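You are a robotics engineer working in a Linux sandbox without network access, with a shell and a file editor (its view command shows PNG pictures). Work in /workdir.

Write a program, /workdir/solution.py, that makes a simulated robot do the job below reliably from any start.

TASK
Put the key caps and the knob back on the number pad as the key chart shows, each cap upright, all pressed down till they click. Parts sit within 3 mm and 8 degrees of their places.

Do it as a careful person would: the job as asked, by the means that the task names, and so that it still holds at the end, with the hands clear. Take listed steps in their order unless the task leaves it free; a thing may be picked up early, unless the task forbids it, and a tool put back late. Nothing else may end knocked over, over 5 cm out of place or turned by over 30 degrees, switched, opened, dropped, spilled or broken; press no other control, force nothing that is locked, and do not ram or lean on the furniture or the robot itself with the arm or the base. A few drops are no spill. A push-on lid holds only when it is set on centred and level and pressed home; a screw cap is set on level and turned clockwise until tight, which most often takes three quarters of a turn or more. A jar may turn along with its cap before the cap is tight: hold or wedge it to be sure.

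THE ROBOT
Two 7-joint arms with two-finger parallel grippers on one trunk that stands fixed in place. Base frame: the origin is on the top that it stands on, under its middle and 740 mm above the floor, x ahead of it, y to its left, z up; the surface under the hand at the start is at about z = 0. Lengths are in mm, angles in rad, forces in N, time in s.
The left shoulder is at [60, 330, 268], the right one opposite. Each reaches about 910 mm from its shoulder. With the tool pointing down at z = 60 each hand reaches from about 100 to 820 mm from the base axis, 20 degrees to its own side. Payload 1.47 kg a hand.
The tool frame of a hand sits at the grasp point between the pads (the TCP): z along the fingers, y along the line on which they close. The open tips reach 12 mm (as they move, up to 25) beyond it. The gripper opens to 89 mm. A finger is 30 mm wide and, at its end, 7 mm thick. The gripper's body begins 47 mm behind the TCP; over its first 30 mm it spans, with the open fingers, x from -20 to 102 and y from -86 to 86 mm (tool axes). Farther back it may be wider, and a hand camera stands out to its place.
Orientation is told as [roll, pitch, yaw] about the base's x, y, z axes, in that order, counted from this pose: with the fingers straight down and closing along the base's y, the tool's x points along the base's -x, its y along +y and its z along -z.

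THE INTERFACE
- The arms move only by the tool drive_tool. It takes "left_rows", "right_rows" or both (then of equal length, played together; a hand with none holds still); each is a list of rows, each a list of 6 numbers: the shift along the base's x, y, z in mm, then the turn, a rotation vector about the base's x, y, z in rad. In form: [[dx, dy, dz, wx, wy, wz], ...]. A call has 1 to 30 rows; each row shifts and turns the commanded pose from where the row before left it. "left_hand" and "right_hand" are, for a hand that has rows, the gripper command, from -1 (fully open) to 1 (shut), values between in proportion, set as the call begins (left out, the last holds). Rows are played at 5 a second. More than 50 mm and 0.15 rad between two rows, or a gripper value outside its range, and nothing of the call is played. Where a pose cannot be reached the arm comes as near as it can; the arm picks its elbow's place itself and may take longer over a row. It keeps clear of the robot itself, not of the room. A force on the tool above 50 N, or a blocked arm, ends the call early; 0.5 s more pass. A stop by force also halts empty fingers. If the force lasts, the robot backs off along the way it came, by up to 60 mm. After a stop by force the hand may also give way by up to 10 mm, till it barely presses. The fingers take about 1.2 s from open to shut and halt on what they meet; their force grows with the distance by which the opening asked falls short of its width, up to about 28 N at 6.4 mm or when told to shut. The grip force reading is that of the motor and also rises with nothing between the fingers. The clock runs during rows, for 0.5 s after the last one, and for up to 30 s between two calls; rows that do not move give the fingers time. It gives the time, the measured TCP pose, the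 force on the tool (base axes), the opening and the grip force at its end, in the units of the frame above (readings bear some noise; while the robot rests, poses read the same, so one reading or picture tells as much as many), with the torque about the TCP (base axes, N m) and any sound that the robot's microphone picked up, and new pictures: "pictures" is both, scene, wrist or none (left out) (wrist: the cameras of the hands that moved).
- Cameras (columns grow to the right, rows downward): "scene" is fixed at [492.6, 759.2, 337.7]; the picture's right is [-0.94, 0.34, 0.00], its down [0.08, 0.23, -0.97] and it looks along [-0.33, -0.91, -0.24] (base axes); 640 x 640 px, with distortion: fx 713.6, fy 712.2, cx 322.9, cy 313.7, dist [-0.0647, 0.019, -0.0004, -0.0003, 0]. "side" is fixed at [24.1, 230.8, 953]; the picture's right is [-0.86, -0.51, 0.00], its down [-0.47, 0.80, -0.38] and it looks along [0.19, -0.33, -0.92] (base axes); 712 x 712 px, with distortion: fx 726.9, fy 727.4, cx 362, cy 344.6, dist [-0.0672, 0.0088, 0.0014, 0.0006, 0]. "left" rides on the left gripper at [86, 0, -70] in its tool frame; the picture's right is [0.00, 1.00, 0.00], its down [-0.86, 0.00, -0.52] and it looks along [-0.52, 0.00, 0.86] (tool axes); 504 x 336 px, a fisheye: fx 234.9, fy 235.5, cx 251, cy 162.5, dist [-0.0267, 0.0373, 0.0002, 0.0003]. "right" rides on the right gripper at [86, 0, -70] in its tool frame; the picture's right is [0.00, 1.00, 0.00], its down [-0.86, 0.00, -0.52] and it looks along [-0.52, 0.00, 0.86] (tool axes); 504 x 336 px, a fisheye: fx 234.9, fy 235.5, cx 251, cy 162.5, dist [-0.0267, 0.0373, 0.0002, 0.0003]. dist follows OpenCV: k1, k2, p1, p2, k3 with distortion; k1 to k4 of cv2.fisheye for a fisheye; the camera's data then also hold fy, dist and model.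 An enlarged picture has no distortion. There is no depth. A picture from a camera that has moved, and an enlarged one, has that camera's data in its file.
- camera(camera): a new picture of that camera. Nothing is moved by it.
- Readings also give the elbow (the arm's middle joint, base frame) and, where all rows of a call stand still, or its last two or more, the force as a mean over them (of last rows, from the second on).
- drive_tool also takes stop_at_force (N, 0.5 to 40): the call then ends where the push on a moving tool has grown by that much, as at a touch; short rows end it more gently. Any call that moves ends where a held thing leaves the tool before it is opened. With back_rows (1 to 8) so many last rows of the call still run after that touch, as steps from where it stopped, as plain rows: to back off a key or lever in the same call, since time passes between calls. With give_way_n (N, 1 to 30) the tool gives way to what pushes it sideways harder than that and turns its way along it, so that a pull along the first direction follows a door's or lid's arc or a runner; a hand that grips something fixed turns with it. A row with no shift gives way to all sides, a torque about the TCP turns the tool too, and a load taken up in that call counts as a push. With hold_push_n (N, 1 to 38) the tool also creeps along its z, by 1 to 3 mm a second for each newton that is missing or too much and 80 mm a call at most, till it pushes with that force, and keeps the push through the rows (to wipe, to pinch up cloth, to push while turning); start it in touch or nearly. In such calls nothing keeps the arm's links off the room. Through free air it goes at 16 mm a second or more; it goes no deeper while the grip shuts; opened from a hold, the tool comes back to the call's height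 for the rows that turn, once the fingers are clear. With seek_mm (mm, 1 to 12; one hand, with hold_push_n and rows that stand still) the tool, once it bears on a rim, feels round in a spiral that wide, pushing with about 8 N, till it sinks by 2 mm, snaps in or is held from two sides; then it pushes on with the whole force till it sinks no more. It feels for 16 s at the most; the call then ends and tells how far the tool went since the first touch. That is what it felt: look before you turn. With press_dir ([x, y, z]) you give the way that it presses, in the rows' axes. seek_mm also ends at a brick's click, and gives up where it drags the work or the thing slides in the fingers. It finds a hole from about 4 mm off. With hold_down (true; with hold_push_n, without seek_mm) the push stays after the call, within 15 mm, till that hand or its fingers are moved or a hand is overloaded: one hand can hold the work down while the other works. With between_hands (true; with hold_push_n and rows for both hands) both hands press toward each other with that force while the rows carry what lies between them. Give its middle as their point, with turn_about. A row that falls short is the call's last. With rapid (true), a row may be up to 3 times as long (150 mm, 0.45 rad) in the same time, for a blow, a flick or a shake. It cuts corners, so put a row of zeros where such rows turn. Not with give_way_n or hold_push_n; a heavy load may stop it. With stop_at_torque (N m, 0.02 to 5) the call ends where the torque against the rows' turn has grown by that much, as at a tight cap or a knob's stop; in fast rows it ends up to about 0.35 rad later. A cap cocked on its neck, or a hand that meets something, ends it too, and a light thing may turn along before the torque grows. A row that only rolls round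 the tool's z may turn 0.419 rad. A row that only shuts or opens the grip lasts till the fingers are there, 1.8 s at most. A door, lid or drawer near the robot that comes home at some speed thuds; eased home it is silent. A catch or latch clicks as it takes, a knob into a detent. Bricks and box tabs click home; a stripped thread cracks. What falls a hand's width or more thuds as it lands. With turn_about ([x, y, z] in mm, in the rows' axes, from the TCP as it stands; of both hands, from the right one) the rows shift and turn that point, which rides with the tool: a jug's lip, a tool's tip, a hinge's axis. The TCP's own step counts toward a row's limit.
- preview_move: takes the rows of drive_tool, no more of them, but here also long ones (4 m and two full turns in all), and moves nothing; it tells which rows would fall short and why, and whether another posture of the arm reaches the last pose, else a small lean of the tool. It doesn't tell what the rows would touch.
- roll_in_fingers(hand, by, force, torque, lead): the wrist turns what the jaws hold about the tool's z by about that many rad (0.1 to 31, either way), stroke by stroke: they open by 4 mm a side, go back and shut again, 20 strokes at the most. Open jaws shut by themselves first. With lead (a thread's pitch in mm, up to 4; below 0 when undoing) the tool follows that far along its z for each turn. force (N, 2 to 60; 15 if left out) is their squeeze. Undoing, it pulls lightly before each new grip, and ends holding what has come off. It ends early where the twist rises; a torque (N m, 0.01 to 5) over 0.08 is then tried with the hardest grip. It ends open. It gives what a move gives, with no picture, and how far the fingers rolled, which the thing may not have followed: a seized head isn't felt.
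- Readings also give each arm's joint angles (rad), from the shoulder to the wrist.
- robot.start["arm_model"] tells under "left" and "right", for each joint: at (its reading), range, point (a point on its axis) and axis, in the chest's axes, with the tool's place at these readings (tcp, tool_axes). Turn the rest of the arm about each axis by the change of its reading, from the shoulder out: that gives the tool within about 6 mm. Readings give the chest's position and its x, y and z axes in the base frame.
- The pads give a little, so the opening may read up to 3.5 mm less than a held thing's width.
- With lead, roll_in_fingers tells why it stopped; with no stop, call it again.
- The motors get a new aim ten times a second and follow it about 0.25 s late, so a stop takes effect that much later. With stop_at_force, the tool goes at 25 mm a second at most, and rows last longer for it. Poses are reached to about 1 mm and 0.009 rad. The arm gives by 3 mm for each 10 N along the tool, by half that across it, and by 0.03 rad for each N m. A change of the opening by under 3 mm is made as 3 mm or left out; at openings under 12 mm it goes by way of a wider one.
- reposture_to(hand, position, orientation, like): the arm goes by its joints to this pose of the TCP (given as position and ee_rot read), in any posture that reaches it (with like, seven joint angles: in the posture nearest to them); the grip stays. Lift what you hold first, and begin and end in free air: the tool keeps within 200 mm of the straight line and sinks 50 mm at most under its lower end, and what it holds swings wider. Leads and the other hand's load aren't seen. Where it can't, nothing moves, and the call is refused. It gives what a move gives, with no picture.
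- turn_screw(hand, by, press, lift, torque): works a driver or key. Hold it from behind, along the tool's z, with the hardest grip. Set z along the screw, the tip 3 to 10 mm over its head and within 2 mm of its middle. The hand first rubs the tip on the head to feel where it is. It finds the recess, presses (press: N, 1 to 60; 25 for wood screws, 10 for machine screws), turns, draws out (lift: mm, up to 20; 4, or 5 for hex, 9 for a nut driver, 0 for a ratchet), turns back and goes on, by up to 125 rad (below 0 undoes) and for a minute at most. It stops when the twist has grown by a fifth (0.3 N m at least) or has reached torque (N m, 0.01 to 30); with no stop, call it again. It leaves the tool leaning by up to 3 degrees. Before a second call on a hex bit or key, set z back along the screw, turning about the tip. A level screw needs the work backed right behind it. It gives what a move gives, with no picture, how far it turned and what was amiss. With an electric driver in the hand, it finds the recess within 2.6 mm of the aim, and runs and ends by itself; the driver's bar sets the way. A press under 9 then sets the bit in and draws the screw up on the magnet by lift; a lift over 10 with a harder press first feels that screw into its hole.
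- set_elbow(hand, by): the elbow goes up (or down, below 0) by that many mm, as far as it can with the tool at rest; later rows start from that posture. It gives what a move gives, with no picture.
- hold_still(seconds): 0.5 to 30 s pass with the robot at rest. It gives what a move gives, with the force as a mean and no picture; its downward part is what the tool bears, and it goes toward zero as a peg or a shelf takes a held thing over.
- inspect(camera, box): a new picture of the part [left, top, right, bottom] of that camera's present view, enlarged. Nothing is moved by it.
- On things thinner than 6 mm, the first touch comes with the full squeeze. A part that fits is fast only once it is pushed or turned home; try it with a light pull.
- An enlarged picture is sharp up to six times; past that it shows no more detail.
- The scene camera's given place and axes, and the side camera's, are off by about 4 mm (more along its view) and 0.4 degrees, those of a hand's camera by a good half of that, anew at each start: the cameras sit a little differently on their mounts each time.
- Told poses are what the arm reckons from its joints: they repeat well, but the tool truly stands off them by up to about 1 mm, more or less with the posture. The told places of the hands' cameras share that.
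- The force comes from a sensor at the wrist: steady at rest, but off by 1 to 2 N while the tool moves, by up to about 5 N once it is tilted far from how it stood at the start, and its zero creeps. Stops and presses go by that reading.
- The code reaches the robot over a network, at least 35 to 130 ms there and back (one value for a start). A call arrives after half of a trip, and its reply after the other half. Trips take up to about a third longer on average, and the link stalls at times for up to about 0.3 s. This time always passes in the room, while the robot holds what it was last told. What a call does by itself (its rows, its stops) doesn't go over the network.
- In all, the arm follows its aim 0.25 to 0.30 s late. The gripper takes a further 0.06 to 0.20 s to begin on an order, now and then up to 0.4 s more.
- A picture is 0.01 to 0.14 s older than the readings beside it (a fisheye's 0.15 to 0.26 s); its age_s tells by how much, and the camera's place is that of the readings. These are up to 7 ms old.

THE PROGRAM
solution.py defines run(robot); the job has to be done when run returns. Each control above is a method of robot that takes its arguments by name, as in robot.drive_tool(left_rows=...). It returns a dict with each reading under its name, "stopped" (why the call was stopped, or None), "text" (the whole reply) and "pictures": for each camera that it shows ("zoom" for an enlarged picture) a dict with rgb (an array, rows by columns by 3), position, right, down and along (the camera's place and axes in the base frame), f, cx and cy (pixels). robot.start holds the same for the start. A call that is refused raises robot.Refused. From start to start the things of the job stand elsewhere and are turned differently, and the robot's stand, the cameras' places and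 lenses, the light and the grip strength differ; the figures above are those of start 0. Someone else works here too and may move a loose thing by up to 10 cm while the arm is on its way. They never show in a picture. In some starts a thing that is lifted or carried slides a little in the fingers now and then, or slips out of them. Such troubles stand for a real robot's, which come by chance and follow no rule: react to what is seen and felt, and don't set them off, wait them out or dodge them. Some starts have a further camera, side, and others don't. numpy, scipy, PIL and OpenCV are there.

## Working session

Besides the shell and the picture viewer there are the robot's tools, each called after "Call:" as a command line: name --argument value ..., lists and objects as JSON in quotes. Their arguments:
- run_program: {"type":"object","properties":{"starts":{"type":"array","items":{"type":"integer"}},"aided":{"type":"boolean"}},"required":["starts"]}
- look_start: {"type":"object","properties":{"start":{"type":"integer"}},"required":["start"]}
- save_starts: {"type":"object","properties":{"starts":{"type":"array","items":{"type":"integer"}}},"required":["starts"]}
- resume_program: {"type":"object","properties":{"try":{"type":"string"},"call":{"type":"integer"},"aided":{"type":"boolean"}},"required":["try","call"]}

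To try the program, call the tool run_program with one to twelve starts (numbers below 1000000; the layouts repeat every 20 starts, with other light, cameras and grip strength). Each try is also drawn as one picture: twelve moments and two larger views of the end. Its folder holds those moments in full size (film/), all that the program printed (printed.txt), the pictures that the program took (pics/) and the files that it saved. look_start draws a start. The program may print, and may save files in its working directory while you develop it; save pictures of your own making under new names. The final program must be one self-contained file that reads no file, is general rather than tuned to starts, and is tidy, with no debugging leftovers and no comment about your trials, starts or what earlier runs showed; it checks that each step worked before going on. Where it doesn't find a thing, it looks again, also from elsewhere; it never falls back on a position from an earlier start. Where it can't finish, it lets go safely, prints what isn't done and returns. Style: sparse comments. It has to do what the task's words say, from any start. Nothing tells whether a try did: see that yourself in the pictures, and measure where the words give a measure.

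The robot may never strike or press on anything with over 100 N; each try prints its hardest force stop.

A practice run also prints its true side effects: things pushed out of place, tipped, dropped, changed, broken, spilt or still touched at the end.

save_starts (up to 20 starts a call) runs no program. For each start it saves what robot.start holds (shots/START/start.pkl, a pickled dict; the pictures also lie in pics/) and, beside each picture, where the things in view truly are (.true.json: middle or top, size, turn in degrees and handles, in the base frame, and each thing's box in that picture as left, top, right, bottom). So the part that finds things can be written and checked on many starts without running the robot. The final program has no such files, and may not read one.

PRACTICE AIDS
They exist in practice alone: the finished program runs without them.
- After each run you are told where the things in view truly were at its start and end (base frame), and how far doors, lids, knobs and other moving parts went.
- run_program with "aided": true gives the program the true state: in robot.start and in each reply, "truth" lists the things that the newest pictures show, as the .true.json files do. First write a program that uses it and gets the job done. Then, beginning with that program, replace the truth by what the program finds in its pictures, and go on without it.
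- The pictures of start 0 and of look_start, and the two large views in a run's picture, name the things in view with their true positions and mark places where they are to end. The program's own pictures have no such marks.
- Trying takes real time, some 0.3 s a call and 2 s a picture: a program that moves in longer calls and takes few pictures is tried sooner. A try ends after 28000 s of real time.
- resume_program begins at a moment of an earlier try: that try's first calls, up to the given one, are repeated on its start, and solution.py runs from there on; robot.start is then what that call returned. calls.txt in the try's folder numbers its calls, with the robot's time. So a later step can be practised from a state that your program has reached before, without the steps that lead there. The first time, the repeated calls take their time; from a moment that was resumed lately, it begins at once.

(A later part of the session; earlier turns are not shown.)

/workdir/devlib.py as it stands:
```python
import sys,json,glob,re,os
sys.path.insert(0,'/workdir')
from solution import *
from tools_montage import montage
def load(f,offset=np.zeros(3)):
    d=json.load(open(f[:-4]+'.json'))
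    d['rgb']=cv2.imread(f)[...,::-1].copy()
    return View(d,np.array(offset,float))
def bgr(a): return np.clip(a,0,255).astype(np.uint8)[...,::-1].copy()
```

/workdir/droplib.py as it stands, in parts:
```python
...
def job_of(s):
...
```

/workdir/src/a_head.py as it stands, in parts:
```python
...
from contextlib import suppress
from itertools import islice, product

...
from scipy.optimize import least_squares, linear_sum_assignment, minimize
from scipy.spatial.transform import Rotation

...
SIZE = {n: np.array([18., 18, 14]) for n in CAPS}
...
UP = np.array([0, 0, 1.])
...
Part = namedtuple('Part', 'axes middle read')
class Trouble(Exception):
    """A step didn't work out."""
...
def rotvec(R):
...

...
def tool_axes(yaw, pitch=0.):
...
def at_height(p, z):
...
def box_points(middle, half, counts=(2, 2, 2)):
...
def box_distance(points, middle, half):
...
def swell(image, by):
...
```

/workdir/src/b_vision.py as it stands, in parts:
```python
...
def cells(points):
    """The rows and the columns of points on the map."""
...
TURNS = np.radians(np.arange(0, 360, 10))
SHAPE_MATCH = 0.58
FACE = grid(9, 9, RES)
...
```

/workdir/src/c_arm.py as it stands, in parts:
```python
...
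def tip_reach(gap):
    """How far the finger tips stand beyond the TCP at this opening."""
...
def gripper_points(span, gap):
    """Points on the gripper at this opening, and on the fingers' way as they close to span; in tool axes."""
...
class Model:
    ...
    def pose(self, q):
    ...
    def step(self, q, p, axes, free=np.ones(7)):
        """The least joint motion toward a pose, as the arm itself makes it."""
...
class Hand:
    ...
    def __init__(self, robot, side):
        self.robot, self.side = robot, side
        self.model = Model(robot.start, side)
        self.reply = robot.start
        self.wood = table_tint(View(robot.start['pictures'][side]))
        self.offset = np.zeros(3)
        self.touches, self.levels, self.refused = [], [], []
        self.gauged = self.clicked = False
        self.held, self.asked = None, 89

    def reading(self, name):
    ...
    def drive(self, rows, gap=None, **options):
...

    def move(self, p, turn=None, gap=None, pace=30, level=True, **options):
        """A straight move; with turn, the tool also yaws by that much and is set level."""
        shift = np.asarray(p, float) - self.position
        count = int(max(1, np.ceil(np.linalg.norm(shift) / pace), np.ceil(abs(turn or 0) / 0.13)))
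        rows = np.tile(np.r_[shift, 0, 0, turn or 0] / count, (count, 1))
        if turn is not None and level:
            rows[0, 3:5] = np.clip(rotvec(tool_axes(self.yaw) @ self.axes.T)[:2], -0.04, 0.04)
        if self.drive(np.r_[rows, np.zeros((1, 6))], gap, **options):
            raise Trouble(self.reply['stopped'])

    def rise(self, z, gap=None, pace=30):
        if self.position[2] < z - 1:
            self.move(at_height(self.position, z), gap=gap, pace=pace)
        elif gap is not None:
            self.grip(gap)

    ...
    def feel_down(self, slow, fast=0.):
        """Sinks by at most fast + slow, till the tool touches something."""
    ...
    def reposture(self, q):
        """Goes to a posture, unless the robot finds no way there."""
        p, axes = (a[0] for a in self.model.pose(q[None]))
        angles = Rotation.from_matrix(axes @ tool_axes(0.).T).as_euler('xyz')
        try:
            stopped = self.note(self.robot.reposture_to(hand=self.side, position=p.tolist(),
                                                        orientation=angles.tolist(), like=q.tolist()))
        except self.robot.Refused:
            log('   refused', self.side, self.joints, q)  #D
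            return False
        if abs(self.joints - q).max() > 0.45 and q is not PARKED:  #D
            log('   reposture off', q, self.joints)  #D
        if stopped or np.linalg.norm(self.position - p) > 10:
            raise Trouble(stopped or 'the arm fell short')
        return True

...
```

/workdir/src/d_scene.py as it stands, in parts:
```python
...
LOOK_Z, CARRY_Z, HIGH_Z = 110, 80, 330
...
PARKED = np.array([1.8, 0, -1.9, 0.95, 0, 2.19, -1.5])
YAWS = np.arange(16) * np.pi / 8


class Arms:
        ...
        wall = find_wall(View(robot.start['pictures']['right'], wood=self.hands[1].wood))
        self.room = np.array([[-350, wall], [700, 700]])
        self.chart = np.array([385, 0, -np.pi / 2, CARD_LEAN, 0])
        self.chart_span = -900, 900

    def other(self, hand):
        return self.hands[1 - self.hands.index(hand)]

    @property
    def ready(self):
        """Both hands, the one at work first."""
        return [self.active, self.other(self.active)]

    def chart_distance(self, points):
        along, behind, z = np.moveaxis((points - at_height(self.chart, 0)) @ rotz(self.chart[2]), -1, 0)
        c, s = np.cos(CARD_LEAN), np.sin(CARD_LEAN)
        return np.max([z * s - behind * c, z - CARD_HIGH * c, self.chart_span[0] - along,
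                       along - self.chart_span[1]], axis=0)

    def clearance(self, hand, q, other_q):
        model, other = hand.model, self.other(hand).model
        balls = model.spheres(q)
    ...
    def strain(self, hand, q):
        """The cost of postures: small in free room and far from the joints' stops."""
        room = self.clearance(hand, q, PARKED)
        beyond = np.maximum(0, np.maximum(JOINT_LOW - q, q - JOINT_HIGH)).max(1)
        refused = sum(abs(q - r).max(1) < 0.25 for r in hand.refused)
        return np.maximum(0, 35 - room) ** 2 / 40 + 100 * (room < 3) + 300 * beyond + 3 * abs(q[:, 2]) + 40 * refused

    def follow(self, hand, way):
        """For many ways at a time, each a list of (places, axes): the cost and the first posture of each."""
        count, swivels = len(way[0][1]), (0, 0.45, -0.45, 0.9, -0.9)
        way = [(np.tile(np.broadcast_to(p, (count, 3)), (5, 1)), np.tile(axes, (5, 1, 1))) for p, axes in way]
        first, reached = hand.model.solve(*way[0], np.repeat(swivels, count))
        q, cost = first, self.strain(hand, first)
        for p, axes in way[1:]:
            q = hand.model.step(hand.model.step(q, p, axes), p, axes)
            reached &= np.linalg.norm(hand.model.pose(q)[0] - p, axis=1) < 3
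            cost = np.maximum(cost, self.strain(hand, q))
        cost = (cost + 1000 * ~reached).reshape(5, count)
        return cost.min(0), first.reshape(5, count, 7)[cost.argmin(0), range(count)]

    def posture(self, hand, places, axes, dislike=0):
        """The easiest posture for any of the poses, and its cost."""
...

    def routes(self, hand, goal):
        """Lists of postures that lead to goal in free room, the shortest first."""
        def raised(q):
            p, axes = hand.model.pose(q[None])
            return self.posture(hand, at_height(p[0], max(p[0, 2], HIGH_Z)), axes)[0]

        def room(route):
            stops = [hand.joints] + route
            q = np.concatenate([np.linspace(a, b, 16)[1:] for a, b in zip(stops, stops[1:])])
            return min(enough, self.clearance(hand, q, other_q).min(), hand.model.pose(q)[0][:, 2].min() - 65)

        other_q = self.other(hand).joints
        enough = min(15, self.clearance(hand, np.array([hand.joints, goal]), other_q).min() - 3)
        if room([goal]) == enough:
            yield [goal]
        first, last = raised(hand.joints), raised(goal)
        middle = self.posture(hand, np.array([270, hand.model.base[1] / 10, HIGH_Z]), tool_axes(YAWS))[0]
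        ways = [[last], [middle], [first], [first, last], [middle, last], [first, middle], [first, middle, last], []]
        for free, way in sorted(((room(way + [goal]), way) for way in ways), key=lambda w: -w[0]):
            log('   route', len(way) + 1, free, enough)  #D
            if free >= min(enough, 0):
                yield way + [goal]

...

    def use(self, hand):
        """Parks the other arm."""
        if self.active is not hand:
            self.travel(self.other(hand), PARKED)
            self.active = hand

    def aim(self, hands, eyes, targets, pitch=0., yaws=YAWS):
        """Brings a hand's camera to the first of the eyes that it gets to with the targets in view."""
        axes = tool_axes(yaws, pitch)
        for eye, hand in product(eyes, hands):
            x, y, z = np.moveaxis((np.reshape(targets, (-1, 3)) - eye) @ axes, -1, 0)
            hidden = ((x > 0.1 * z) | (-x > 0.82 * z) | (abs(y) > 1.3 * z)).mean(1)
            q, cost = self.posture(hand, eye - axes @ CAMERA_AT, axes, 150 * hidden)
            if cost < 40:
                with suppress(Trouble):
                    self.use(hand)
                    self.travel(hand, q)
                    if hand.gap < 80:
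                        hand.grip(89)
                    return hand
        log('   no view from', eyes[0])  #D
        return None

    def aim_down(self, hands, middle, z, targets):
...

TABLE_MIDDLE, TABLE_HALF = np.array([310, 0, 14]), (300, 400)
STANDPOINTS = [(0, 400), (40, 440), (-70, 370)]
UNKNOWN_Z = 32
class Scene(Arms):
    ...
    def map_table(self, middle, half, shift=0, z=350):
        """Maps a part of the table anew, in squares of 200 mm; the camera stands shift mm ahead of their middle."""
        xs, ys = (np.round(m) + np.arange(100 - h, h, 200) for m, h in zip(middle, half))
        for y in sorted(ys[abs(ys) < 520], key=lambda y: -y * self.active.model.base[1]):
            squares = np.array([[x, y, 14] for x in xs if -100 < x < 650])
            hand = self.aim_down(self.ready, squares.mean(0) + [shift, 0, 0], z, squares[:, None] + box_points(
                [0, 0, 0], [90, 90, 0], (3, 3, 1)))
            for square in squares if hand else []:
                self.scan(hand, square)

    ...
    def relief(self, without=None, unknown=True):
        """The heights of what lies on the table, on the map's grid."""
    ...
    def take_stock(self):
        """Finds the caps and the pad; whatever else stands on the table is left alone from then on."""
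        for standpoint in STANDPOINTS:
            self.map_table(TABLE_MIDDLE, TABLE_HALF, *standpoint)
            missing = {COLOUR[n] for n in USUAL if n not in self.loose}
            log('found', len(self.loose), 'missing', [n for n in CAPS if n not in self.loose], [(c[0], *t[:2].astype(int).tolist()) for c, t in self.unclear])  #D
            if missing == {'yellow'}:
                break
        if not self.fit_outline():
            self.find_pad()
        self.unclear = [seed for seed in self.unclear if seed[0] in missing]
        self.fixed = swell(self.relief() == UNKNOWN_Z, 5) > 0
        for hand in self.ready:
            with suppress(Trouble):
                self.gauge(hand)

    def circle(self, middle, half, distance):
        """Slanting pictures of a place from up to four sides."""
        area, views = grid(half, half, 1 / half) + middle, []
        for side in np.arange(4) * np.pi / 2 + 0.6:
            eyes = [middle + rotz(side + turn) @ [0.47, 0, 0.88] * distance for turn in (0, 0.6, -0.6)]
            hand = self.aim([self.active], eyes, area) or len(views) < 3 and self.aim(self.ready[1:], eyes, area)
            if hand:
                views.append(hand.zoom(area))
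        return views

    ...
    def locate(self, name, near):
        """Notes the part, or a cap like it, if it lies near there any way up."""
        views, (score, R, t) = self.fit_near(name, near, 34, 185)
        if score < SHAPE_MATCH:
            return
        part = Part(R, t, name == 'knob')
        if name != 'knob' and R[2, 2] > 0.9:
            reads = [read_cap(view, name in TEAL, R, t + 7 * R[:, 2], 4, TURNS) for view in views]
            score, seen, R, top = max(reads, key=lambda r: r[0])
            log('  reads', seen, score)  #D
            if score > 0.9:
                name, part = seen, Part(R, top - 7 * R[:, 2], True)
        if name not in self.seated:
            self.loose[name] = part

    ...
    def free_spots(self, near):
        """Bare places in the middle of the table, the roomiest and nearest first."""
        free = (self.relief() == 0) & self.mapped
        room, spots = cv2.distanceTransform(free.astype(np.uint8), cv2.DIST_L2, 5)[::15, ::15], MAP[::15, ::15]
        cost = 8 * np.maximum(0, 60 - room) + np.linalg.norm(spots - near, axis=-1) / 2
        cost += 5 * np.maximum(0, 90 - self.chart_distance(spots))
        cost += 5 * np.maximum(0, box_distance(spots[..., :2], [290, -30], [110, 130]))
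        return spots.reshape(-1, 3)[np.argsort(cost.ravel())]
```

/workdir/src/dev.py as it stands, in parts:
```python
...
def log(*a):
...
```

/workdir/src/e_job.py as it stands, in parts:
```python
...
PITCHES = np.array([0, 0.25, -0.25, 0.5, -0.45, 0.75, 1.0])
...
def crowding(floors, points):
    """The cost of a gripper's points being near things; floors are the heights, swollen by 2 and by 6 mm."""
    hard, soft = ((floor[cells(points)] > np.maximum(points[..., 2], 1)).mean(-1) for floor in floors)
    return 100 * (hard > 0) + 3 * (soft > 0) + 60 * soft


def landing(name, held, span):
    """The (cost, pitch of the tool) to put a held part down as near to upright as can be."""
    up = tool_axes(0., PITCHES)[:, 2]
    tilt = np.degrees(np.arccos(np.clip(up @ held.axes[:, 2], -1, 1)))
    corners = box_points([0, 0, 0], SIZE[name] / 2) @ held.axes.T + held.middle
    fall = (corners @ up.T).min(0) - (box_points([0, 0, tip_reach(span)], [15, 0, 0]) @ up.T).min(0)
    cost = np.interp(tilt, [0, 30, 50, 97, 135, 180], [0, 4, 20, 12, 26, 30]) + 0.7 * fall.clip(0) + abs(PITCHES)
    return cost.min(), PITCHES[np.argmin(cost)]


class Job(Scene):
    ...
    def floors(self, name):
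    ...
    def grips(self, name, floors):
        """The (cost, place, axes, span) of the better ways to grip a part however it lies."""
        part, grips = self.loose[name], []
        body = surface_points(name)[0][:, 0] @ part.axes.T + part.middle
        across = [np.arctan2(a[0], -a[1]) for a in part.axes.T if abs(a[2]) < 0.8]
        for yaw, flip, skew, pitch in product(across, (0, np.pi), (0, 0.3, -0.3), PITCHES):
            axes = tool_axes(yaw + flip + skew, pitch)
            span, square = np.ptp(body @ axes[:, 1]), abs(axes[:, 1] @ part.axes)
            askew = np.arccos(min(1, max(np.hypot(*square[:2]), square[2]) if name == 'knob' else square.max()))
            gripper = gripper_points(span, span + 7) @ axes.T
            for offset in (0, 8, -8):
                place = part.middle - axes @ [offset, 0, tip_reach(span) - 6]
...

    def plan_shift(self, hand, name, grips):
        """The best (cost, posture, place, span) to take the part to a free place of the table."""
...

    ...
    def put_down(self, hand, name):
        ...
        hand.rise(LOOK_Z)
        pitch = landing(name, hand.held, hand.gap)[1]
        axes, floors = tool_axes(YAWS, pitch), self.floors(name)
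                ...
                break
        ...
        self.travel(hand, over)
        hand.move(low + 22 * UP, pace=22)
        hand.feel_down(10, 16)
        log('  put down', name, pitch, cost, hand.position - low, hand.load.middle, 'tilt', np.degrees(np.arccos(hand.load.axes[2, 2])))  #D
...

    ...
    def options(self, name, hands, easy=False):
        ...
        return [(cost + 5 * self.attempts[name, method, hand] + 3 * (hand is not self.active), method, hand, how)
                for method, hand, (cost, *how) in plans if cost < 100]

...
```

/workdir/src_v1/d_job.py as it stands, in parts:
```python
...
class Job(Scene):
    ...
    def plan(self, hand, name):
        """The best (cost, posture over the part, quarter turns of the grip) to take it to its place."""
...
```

```bash
cd /workdir && cat > tmp/t9.py <<'E'
from droplib import *
seen=set()
for r in sorted(glob.glob('runs/017*')):
    s=int(r.split('start')[1]); job,_=job_of(s)
    for l in open(r+'/log.txt'):
        if 'refused' in l:
            side=l.split()[1]; a,b=[np.array(x.split(),float) for x in re.findall(r'\[(.*?)\]',l)]
            key=(s,side,tuple(np.round(np.r_[a,b],1)))
            if key in seen: continue
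            seen.add(key)
            h=job.hands[side=='right']; q=np.linspace(a,b,30); p,R=h.model.pose(q)
            d=p[-1]-p[0]; t=np.clip((p-p[0])@d/(d@d),0,1); stray=np.linalg.norm(p-p[0]-t[:,None]*d,axis=1).max()
            c=job.clearance(h,q,PARKED)
            print(s,side,a,b,'stray %.0f sink %.0f'%(stray,min(p[0,2],p[-1,2])-p[:,2].min()),'clear %.0f ends %.0f %.0f'%(c.min(),c[0],c[-1]),p[-1].round(), 'tilt %.2f'%np.arccos(-R[-1,2,2]))
print(job.hands[0].robot.start['arm_model']['left']['range'])
E
python3 - < tmp/t9.py | sed 's/  */ /g'
```

```text
0 left [ 1.98 -0.07 -0.8 2.63 -0.81 0.15 -2.21] [ 0.98 0.31 0. 2.81 -0.21 -0.97 0.01] stray 23 sink 8 clear 30 ends 55 92 [277. -86. 119.] tilt 0.99
0 left [ 1.83 -0.78 0.06 2.39 0.04 1.53 1.87] [ 1.12 -0.85 0.9 2.9 0.76 1.02 1.34] stray 48 sink 0 clear 6 ends 8 8 [-26. 95. 105.] tilt 0.01
0 left [ 1.94 -0.73 0.07 2.36 0.04 1.51 2.38] [ 1.22 -0.76 0.9 2.86 0.72 0.96 1.89] stray 46 sink 0 clear 7 ends 7 16 [-59. 92. 106.] tilt 0.00
0 left [ 1.7 -0.54 0.5 2.85 0.34 0.8 2.29] [ 1.46 -0.8 0.45 2.33 0.31 1.56 2.17] stray 22 sink 0 clear 13 ends 28 20 [-92. 98. 329.] tilt 0.01
0 right [ 0.87 -0.14 0.01 2.54 -0.2 0.94 -0.62] [ 1.87 0.19 -0.9 1.78 -0.44 2.06 2.45] stray 21 sink 0 clear 133 ends 153 133 [ 319. -124. 330.] tilt 1.00
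0 right [ 0.9 -0.39 0.05 2.13 0.02 1.4 -0.63] [ 1.84 0.57 -0.9 2.06 -0.17 1.52 2.48] stray 44 sink 4 clear 55 ends 122 55 [ 319. -122. 122.] tilt 1.00
0 right [ 0.9 -0.39 0.05 2.13 0.02 1.4 -0.63] [ 2.02 0.35 -0.9 2.29 -0.47 1.35 2.51] stray 41 sink 3 clear 80 ends 122 80 [ 313. -121. 123.] tilt 0.99
0 right [ 0.9 -0.39 0.05 2.13 0.02 1.4 -0.63] [ 1.2 -0.08 0. 2.03 -0.68 1.94 2.38] stray 30 sink 27 clear 122 ends 122 144 [ 314. -123. 330.] tilt 1.00
0 right [ 1.05 -0.99 0.89 2.94 0.81 1.12 0.44] [ 1.19 -0.71 0.9 2.84 0.69 0.93 1.89] stray 1 sink 0 clear 5 ends 23 6 [-56. -83. 105.] tilt 0.01
0 left [ 1.72 -0.48 0.47 2.82 0.3 0.77 0.35] [ 2.15 -0.64 0. 2.32 -0. 1.47 0.58] stray 27 sink 0 clear 4 ends 33 4 [-99. 87. 327.] tilt 0.01
4 right [ 1.36 -0.64 -0.81 2.21 -0.45 1.42 -2.41] [ 1.8 0. -1.9 0.95 0. 2.19 -1.5 ] stray 85 sink 0 clear 15 ends 15 139 [ 421. -366. 577.] tilt 0.00
4 left [1.21 0.23 0.03 2.1 0.22 0.99 0.71] [ 0.54 0.6 0.45 1.8 0.55 1.45 -2.4 ] stray 19 sink 16 clear 100 ends 110 118 [ 190. -111. 123.] tilt 1.00
4 left [ 0.98 -0.01 0.1 2.59 -0.96 0.12 1.14] [ 1.11 0.44 0. 1.77 0.48 1.21 -2.26] stray 71 sink 8 clear 104 ends 104 111 [ 203. -171. 129.] tilt 0.50
5 right [ 1.49 -0. -1.59 0.95 -0. 2.19 -1.5 ] [ 1.35 0.91 0. 1.03 -0. 1.2 -1.4 ] stray 195 sink 0 clear 6 ends 33 6 [211. 341. 108.] tilt 0.00
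5 right [ 0.41 -0.43 0.43 2.13 0.18 1.42 -1.57] [ 1.35 0.91 0. 1.03 -0. 1.2 -1.4 ] stray 88 sink 0 clear 6 ends 50 6 [211. 341. 108.] tilt 0.00
5 left [ 1.7 -0.84 0.04 2.42 0.03 1.56 0.94] [ 1.45 -0.78 0.45 2.32 0.31 1.55 2.17] stray 6 sink 0 clear 7 ends 29 14 [-91. 92. 329.] tilt 0.00
5 left [ 2.3 -0.94 -0.86 2.93 -0.77 1.09 0.55] [ 1.15 -0.79 0.9 2.87 0.73 0.98 1.41] stray 64 sink 0 clear 2 ends 28 6 [-39. 88. 106.] tilt 0.01
5 right [ 0.81 0.49 0.06 2.46 -0.53 -0.83 0.08] [ 1.03 -0.11 0. 1.84 -0.04 1.66 -0.15] stray 88 sink 3 clear 88 ends 122 88 [266. -6. 330.] tilt 0.25
5 right [ 0.81 0.49 0.06 2.46 -0.53 -0.83 0.08] [ 0.39 -0.44 0.45 2.13 0.19 1.42 -0.01] stray 121 sink 0 clear 51 ends 122 51 [270. -33. 328.] tilt 0.00
5 right [ 0.81 0.49 0.06 2.46 -0.53 -0.83 0.08] [ 1.14 -0.18 0. 2.3 1.35 0.17 -1.46] stray 109 sink 0 clear 75 ends 122 75 [321. 160. 326.] tilt 0.99
8 left [ 1.85 -0.8 0.06 2.4 0.04 1.54 1.89] [ 1.15 -0.88 0.9 2.91 0.78 1.04 1.36] stray 49 sink 0 clear 13 ends 14 15 [-32. 100. 106.] tilt 0.00
[[-3.05433, 3.05433], [-2.02458, 2.05949], [-3.05433, 3.05433], [-0.05236, 3.15905], [-3.05433, 3.05433], [-1.65806, 3.10669], [-3.05433, 3.05433]]
```

```bash
cd /workdir && python3 - <<'E'
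def sub(f,pairs):
    s=open(f).read()
    for a,b in pairs:
        if isinstance(a,tuple):
            i=s.index(a[0]); j=s.index(a[1],i); s=s[:i]+b+s[j:]
        else:
            assert s.count(a)==1,(f,a,s.count(a)); s=s.replace(a,b)
    open(f,'w').write(s)
open('sub.py','w').write('''def sub(f,pairs):
    s=open(f).read()
    for a,b in pairs:
        if isinstance(a,tuple):
            i=s.index(a[0]); j=s.index(a[1],i); s=s[:i]+b+s[j:]
        else:
            assert s.count(a)==1,(f,a,s.count(a)); s=s.replace(a,b)
    open(f,'w').write(s)
''')
sub('src/a_head.py',[("from itertools import islice, product","from itertools import product"),
 ("from scipy.spatial.transform","from scipy.sparse.csgraph import dijkstra\nfrom scipy.spatial.transform")])
sub('src/c_arm.py',[
 ("self.touches, self.levels, self.refused = [], [], []","self.touches, self.levels, self.trail, self.refused = [], [], [], []"),
 ('''    @property
    def joints(self):''','''    @property
    def pitch(self):
        return self.reading('ee_rot')[1]

    @property
    def joints(self):'''),
 (("    def move(self, p, turn=None","    def rise(self"),'''    def move(self, p, turn=None, pitch=0., gap=None, pace=30, **options):
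        """A straight move; with turn, the tool also yaws by that much and goes to that pitch."""
        shift, swing = np.asarray(p, float) - self.position, 0 if turn is None else np.hypot(turn, pitch - self.pitch)
        count = int(np.ceil(max(1, np.linalg.norm(shift) / pace, swing / 0.12)))
        rows = np.zeros((count + 1, 6))
        rows[:-1, :3] = shift / count
        if turn is not None:
            axes = tool_axes(self.yaw + np.linspace(0, turn, count + 1), np.linspace(self.pitch, pitch, count + 1))
            axes[0] = self.axes
            turns = rotvec(axes[1:] @ axes[:-1].transpose(0, 2, 1))
            rows[:-1, 3:] = turns / np.maximum(1, np.linalg.norm(turns, axis=1, keepdims=True) / 0.145)
        if self.drive(rows, gap, **options):
            raise Trouble(self.reply['stopped'])

'''),
 ('''        p, axes = (a[0] for a in self.model.pose(q[None]))
''','''        start, (p, axes) = self.joints, (a[0] for a in self.model.pose(q[None]))
'''),
 ('''self.joints, q)  #D
            return False
''','''self.joints, q)  #D
            self.refused.append((start, q))
            return False
        self.trail.append(start)
'''),
])
sub('src/d_scene.py',[
 (("        refused = sum(","    def follow("),'''        refused = sum(abs(q - end).max(1) < 0.2 for _, end in hand.refused)
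        return (np.maximum(0, 35 - room) ** 2 / 40 + BARRED * (room < 3) + 300 * beyond + 15 * (beyond > 0)
                + 3 * abs(q[:, 2]) + 8 * (q[:, 5] < 0) + 15 * refused)

    def trace(self, hand, q, way):
        """The cost of straight moves from the postures q along ways, given as a list of (places, axes)."""
        cost = np.zeros(len(q))
        for p, axes in way:
            q = hand.model.step(hand.model.step(q, p, axes), p, axes)
            short = np.linalg.norm(hand.model.pose(q)[0] - p, axis=1) > 3
            cost = np.maximum(cost, self.strain(hand, q) + BARRED * short)
        return cost

'''),
 (("        q, cost = first, self.strain(hand, first)","        return cost.min(0)"),'''        cost = np.maximum(self.strain(hand, first) + BARRED * ~reached, self.trace(hand, first, way[1:])).reshape(5, count)
'''),
 ('"""For many ways at a time, each a list of (places, axes): the cost and the first posture of each."""','"""The cost of each of the ways, and the best posture to begin it in."""'),
 (("    def routes(self","    def use(self"),'''    def legs(self, hand, postures):
        """The cost of going by the joints from each of the postures to each other one."""
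        other_q, costs = self.other(hand).joints, np.zeros((len(postures),) * 2)
        a, b = np.triu_indices(len(postures), 1)
        ends = self.clearance(hand, postures, other_q)
        enough = room = np.minimum(15, np.minimum(ends[a], ends[b]) - 3)
        for q in np.linspace(postures[a], postures[b], 16)[1:-1]:
            room = np.min([room, self.clearance(hand, q, other_q), hand.model.pose(q)[0][:, 2] - 65], axis=0)
        cost = 1 + 0.1 * abs(postures[a] - postures[b]).sum(1) + (enough - room) / 2
        costs[a, b] = costs[b, a] = np.where(room < np.minimum(enough, 0), np.inf, cost)
        for start, end in hand.refused:
            costs[np.ix_(abs(postures - start).max(1) < 0.2, abs(postures - end).max(1) < 0.2)] = np.inf
        return costs

    def route(self, hand, goal):
        """The postures that lead to goal through free room, if there are any."""
        stops = np.array([hand.joints, goal])
        if self.legs(hand, stops)[0, 1] < 2.5:
            return [goal]
        places, axes = hand.model.pose(stops)
        places[:, 2] = places[:, 2].clip(HIGH_Z)
        hubs = np.repeat([[270, hand.model.base[1] / 10, HIGH_Z], [300, 0.7 * hand.model.base[1], HIGH_Z + 50]], 4, axis=0)
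        cost, high = self.follow(hand, [(np.r_[places, hubs], np.r_[axes, tool_axes(np.tile(YAWS[2::4], 2))])])
        stops = np.array([*stops, *high[cost < 40], *hand.trail[-6:]])
        before, route = dijkstra(self.legs(hand, stops), indices=0, return_predecessors=True)[1], [1]
        while before[route[0]] > 0:
            route.insert(0, before[route[0]])
        log('   route', route, before[1])  #D
        return list(stops[route]) if before[1] >= 0 else []

    def travel(self, hand, goal):
        """Takes the hand to a posture."""
        hand.rise(LOOK_Z)
        for _ in range(4):
            route = self.route(hand, goal)
            if not route:
                break
            if all(map(hand.reposture, route)):
                return
        hand.refused.append((hand.joints, goal))
        raise Trouble('there is no free way for the arm')

'''),
 ("            if cost < 40:\n                with","            if cost < 22:\n                with"),
 ("YAWS = np.arange(16) * np.pi / 8\n","YAWS = np.arange(16) * np.pi / 8\nBARRED = 200\n"),
 ("TABLE_MIDDLE, TABLE_HALF = np.array([310, 0, 14]), (300, 400)","TABLE_MIDDLE, TABLE_HALF = np.array([310, 0, 14]), np.array([300, 500])"),
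 (("        xs, ys = (np.round(m)","            hand = self.aim_down(self.ready, squares"),'''        steps = (np.round(m) + np.arange(100 - h, h, 200) for m, h in zip(middle, half))
        xs, ys = (np.unique(s.clip(m - h + 100, m + h - 100)) for s, m, h in zip(steps, TABLE_MIDDLE, TABLE_HALF))
        for y in sorted(ys, key=lambda y: -y * self.active.model.base[1]):
            squares = np.array([[x, y, 14] for x in xs])
'''),
 ("swell(self.relief() == UNKNOWN_Z, 5) > 0","swell(self.relief() == UNKNOWN_Z, 9) > 0"),
 ("[0.47, 0, 0.88] * distance for turn in (0, 0.6, -0.6)]","[0.47, 0, 0.88] * distance * far\n                    for far in (1, 1.4) for turn in (0, 0.6, -0.6)]"),
 ("        if score < SHAPE_MATCH:\n","        if score < SHAPE_MATCH or self.fixed[cells(t)]:\n"),
 (("        cost = 8 * np.maximum(0, 60 - room)","        return spots.reshape"),'''        cost = 4 * np.maximum(0, 60 - room) + 20 * np.maximum(0, 35 - room) + np.linalg.norm(spots - near, axis=-1) / 4
        cost += 5 * np.maximum(0, 100 - self.chart_distance(spots))
        cost += 5 * np.maximum(0, box_distance(spots[..., :2], [310, 0], [80, 200]))
'''),
])
sub('src/b_vision.py',[("SHAPE_MATCH = 0.58","SHAPE_MATCH = 0.54")])
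sub('src/e_job.py',[
 ("return 100 * (hard > 0)","return BARRED * (hard > 0)"),
 ("[0, 4, 20, 12, 26, 30]","[0, 4, 38, 32, 56, 60]"),
 (("        for yaw, flip, skew, pitch in product","    def plan_shift"),'''        for yaw, flip, skew, pitch in product(across, (0, np.pi), (0, 0.3, -0.3, 0.6, -0.6), PITCHES):
            axes, choices = tool_axes(yaw + flip + skew, pitch), []
            span, square = np.ptp(body @ axes[:, 1]), abs(axes[:, 1] @ part.axes)
            askew = np.arccos(min(1, max(np.hypot(*square[:2]), square[2]) if name == 'knob' else square.max()))
            gripper = gripper_points(span, span + 7) @ axes.T
            for offset in (0, 6, -6, 11, -11):
                place = part.middle - axes @ [offset, 0, tip_reach(span) - 6]
                place[2] = max(place[2], (floors[0][cells(gripper + place)] + 1.5 - gripper[:, 2]).max())
                local = (body - place) @ axes
                hold = ((abs(local[:, 0]) < 15) & (local[:, 2] < tip_reach(span))).mean()
                held = Part(axes.T @ part.axes, (part.middle - place) @ axes, part.read)
                cost = np.interp(hold, [0.05, 0.15, 0.25, 0.4, 0.7], [BARRED, 70, 35, 12, 0]) + 30 * askew + 2 * abs(pitch)
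                choices.append((cost + crowding(floors, gripper + place) + landing(name, held, span)[0], place, axes, span))
            grips.append(min(choices, key=lambda choice: choice[0]))
        return grips

'''),
 ("of the better ways to grip","of ways to grip"),
 (("        pitch = landing(name, hand.held","        hand.move(low + 22"),'''        floors, twists, plans = self.floors(name), np.linspace(-np.pi, np.pi, 13), []
        upright = landing(name, hand.held, hand.gap)[1]
        corners = box_points([0, 0, 0], SIZE[name] / 2) @ hand.held.axes.T + hand.held.middle
        spots = self.free_spots(hand.position)
        for pitch, spot in product((upright, hand.pitch), spots[:60:4]):
            axes = tool_axes(hand.yaw + twists, pitch)
            gripper = gripper_points(hand.gap, hand.gap + 12) @ axes.transpose(0, 2, 1)
            z = hand.table - min(gripper[..., 2].min(), (corners @ axes[0, 2]).min())
            low = at_height(spot, z) - axes @ hand.held.middle * [1, 1, 0]
            way = [(hand.position + s * (low + 85 * UP - hand.position),
                    tool_axes(hand.yaw + s * twists, hand.pitch + s * (pitch - hand.pitch))) for s in np.linspace(0, 1, 13)[1:]]
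            cost = self.trace(hand, np.tile(hand.joints, (len(twists), 1)), way + [(low + 40 * UP, axes), (low, axes)])
            cost += crowding(floors, gripper + low[:, None]) + abs(twists) + 40 * (pitch != upright) + len(plans) / 2
            best = np.argmin(cost)
            plans.append((cost[best], low[best], twists[best], pitch))
            if cost[best] < 12:
                break
        cost, low, twist, pitch = min(plans, key=lambda plan: plan[0])
        if cost > BARRED:
            raise Trouble('there is no place to put it down')
        hand.move(low + 85 * UP, twist, pitch, pace=25)
'''),
 ("hand.feel_down(10, 16)","hand.feel_down(13, 16)"),
 ("for method, hand, (cost, *how) in plans if cost < 100]","for method, hand, (cost, *how) in plans if cost < BARRED]"),
])
E
python3 build.py && python3 - < tmp/t8.py 2>&1 | awk 'NF>6' | head -12
cat > tmp/t10.py <<'E'
from droplib import *
import time
# stuck cases: try routes from the tight postures
for s,side,q in [(8,'left',[1.85,-0.8,0.06,2.4,0.04,1.54,1.89]),(5,'left',[2.3,-0.94,-0.86,2.93,-0.77,1.09,0.55]),(0,'right',[1.05,-0.99,0.89,2.94,0.81,1.12,0.44]),(0,'left',[1.72,-0.48,0.47,2.82,0.3,0.77,0.35])]:
    job,_=job_of(s); h=job.hands[side=='right']; o=job.other(h)
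    h.reply=dict(h.reply); h.reply[f'{side}_joint angles']=q; o.reply=dict(o.reply); o.reply[f'{o.side}_joint angles']=PARKED
    t0=time.time(); r=job.route(h,PARKED); print(s,side,len(r),round(time.time()-t0,2))
E
python3 - < tmp/t10.py; cat log.txt | tail -4; rm log.txt
```

```text
0 wall -588.0 park [135.] 4@[76 69]:sl48,sr39 2@[109  12]:sl33,sr36 4.6
1 wall -490.0 park [36.] knob@[487 -78]:sl26,sr29 x@[350 332]:fl27,sl23,sr25 -@[371 -51]:fl15,fr82,sl30,sr36 4.6
5 wall -486.0 park [33.] 4@[ 49 204]:fr21,sl81,sr36 3.1
10 wall -634.0 park [181.] 2@[120 -52]:fl19,fr55,sl25,sr29 4.5
11 wall -636.0 park [183.] +@[ 432 -310]:fr25,sl23,sr20 4.6
12 wall -598.0 park [145.] 4@[ 61 124]:fl87,fr27,sl49,sr25 2@[124  17]:fl18,fr21,sl25,sr28 6.3
18 wall -696.0 park [197.] 4@[114 -44]:fl21,fr50,sl25,sr40 4.0
8 left 1 0.01
5 left 1 0.01
0 right 2 0.12
0 left 0 0.11
   route [np.int32(11), 1] 11
   route [1] -9999
```

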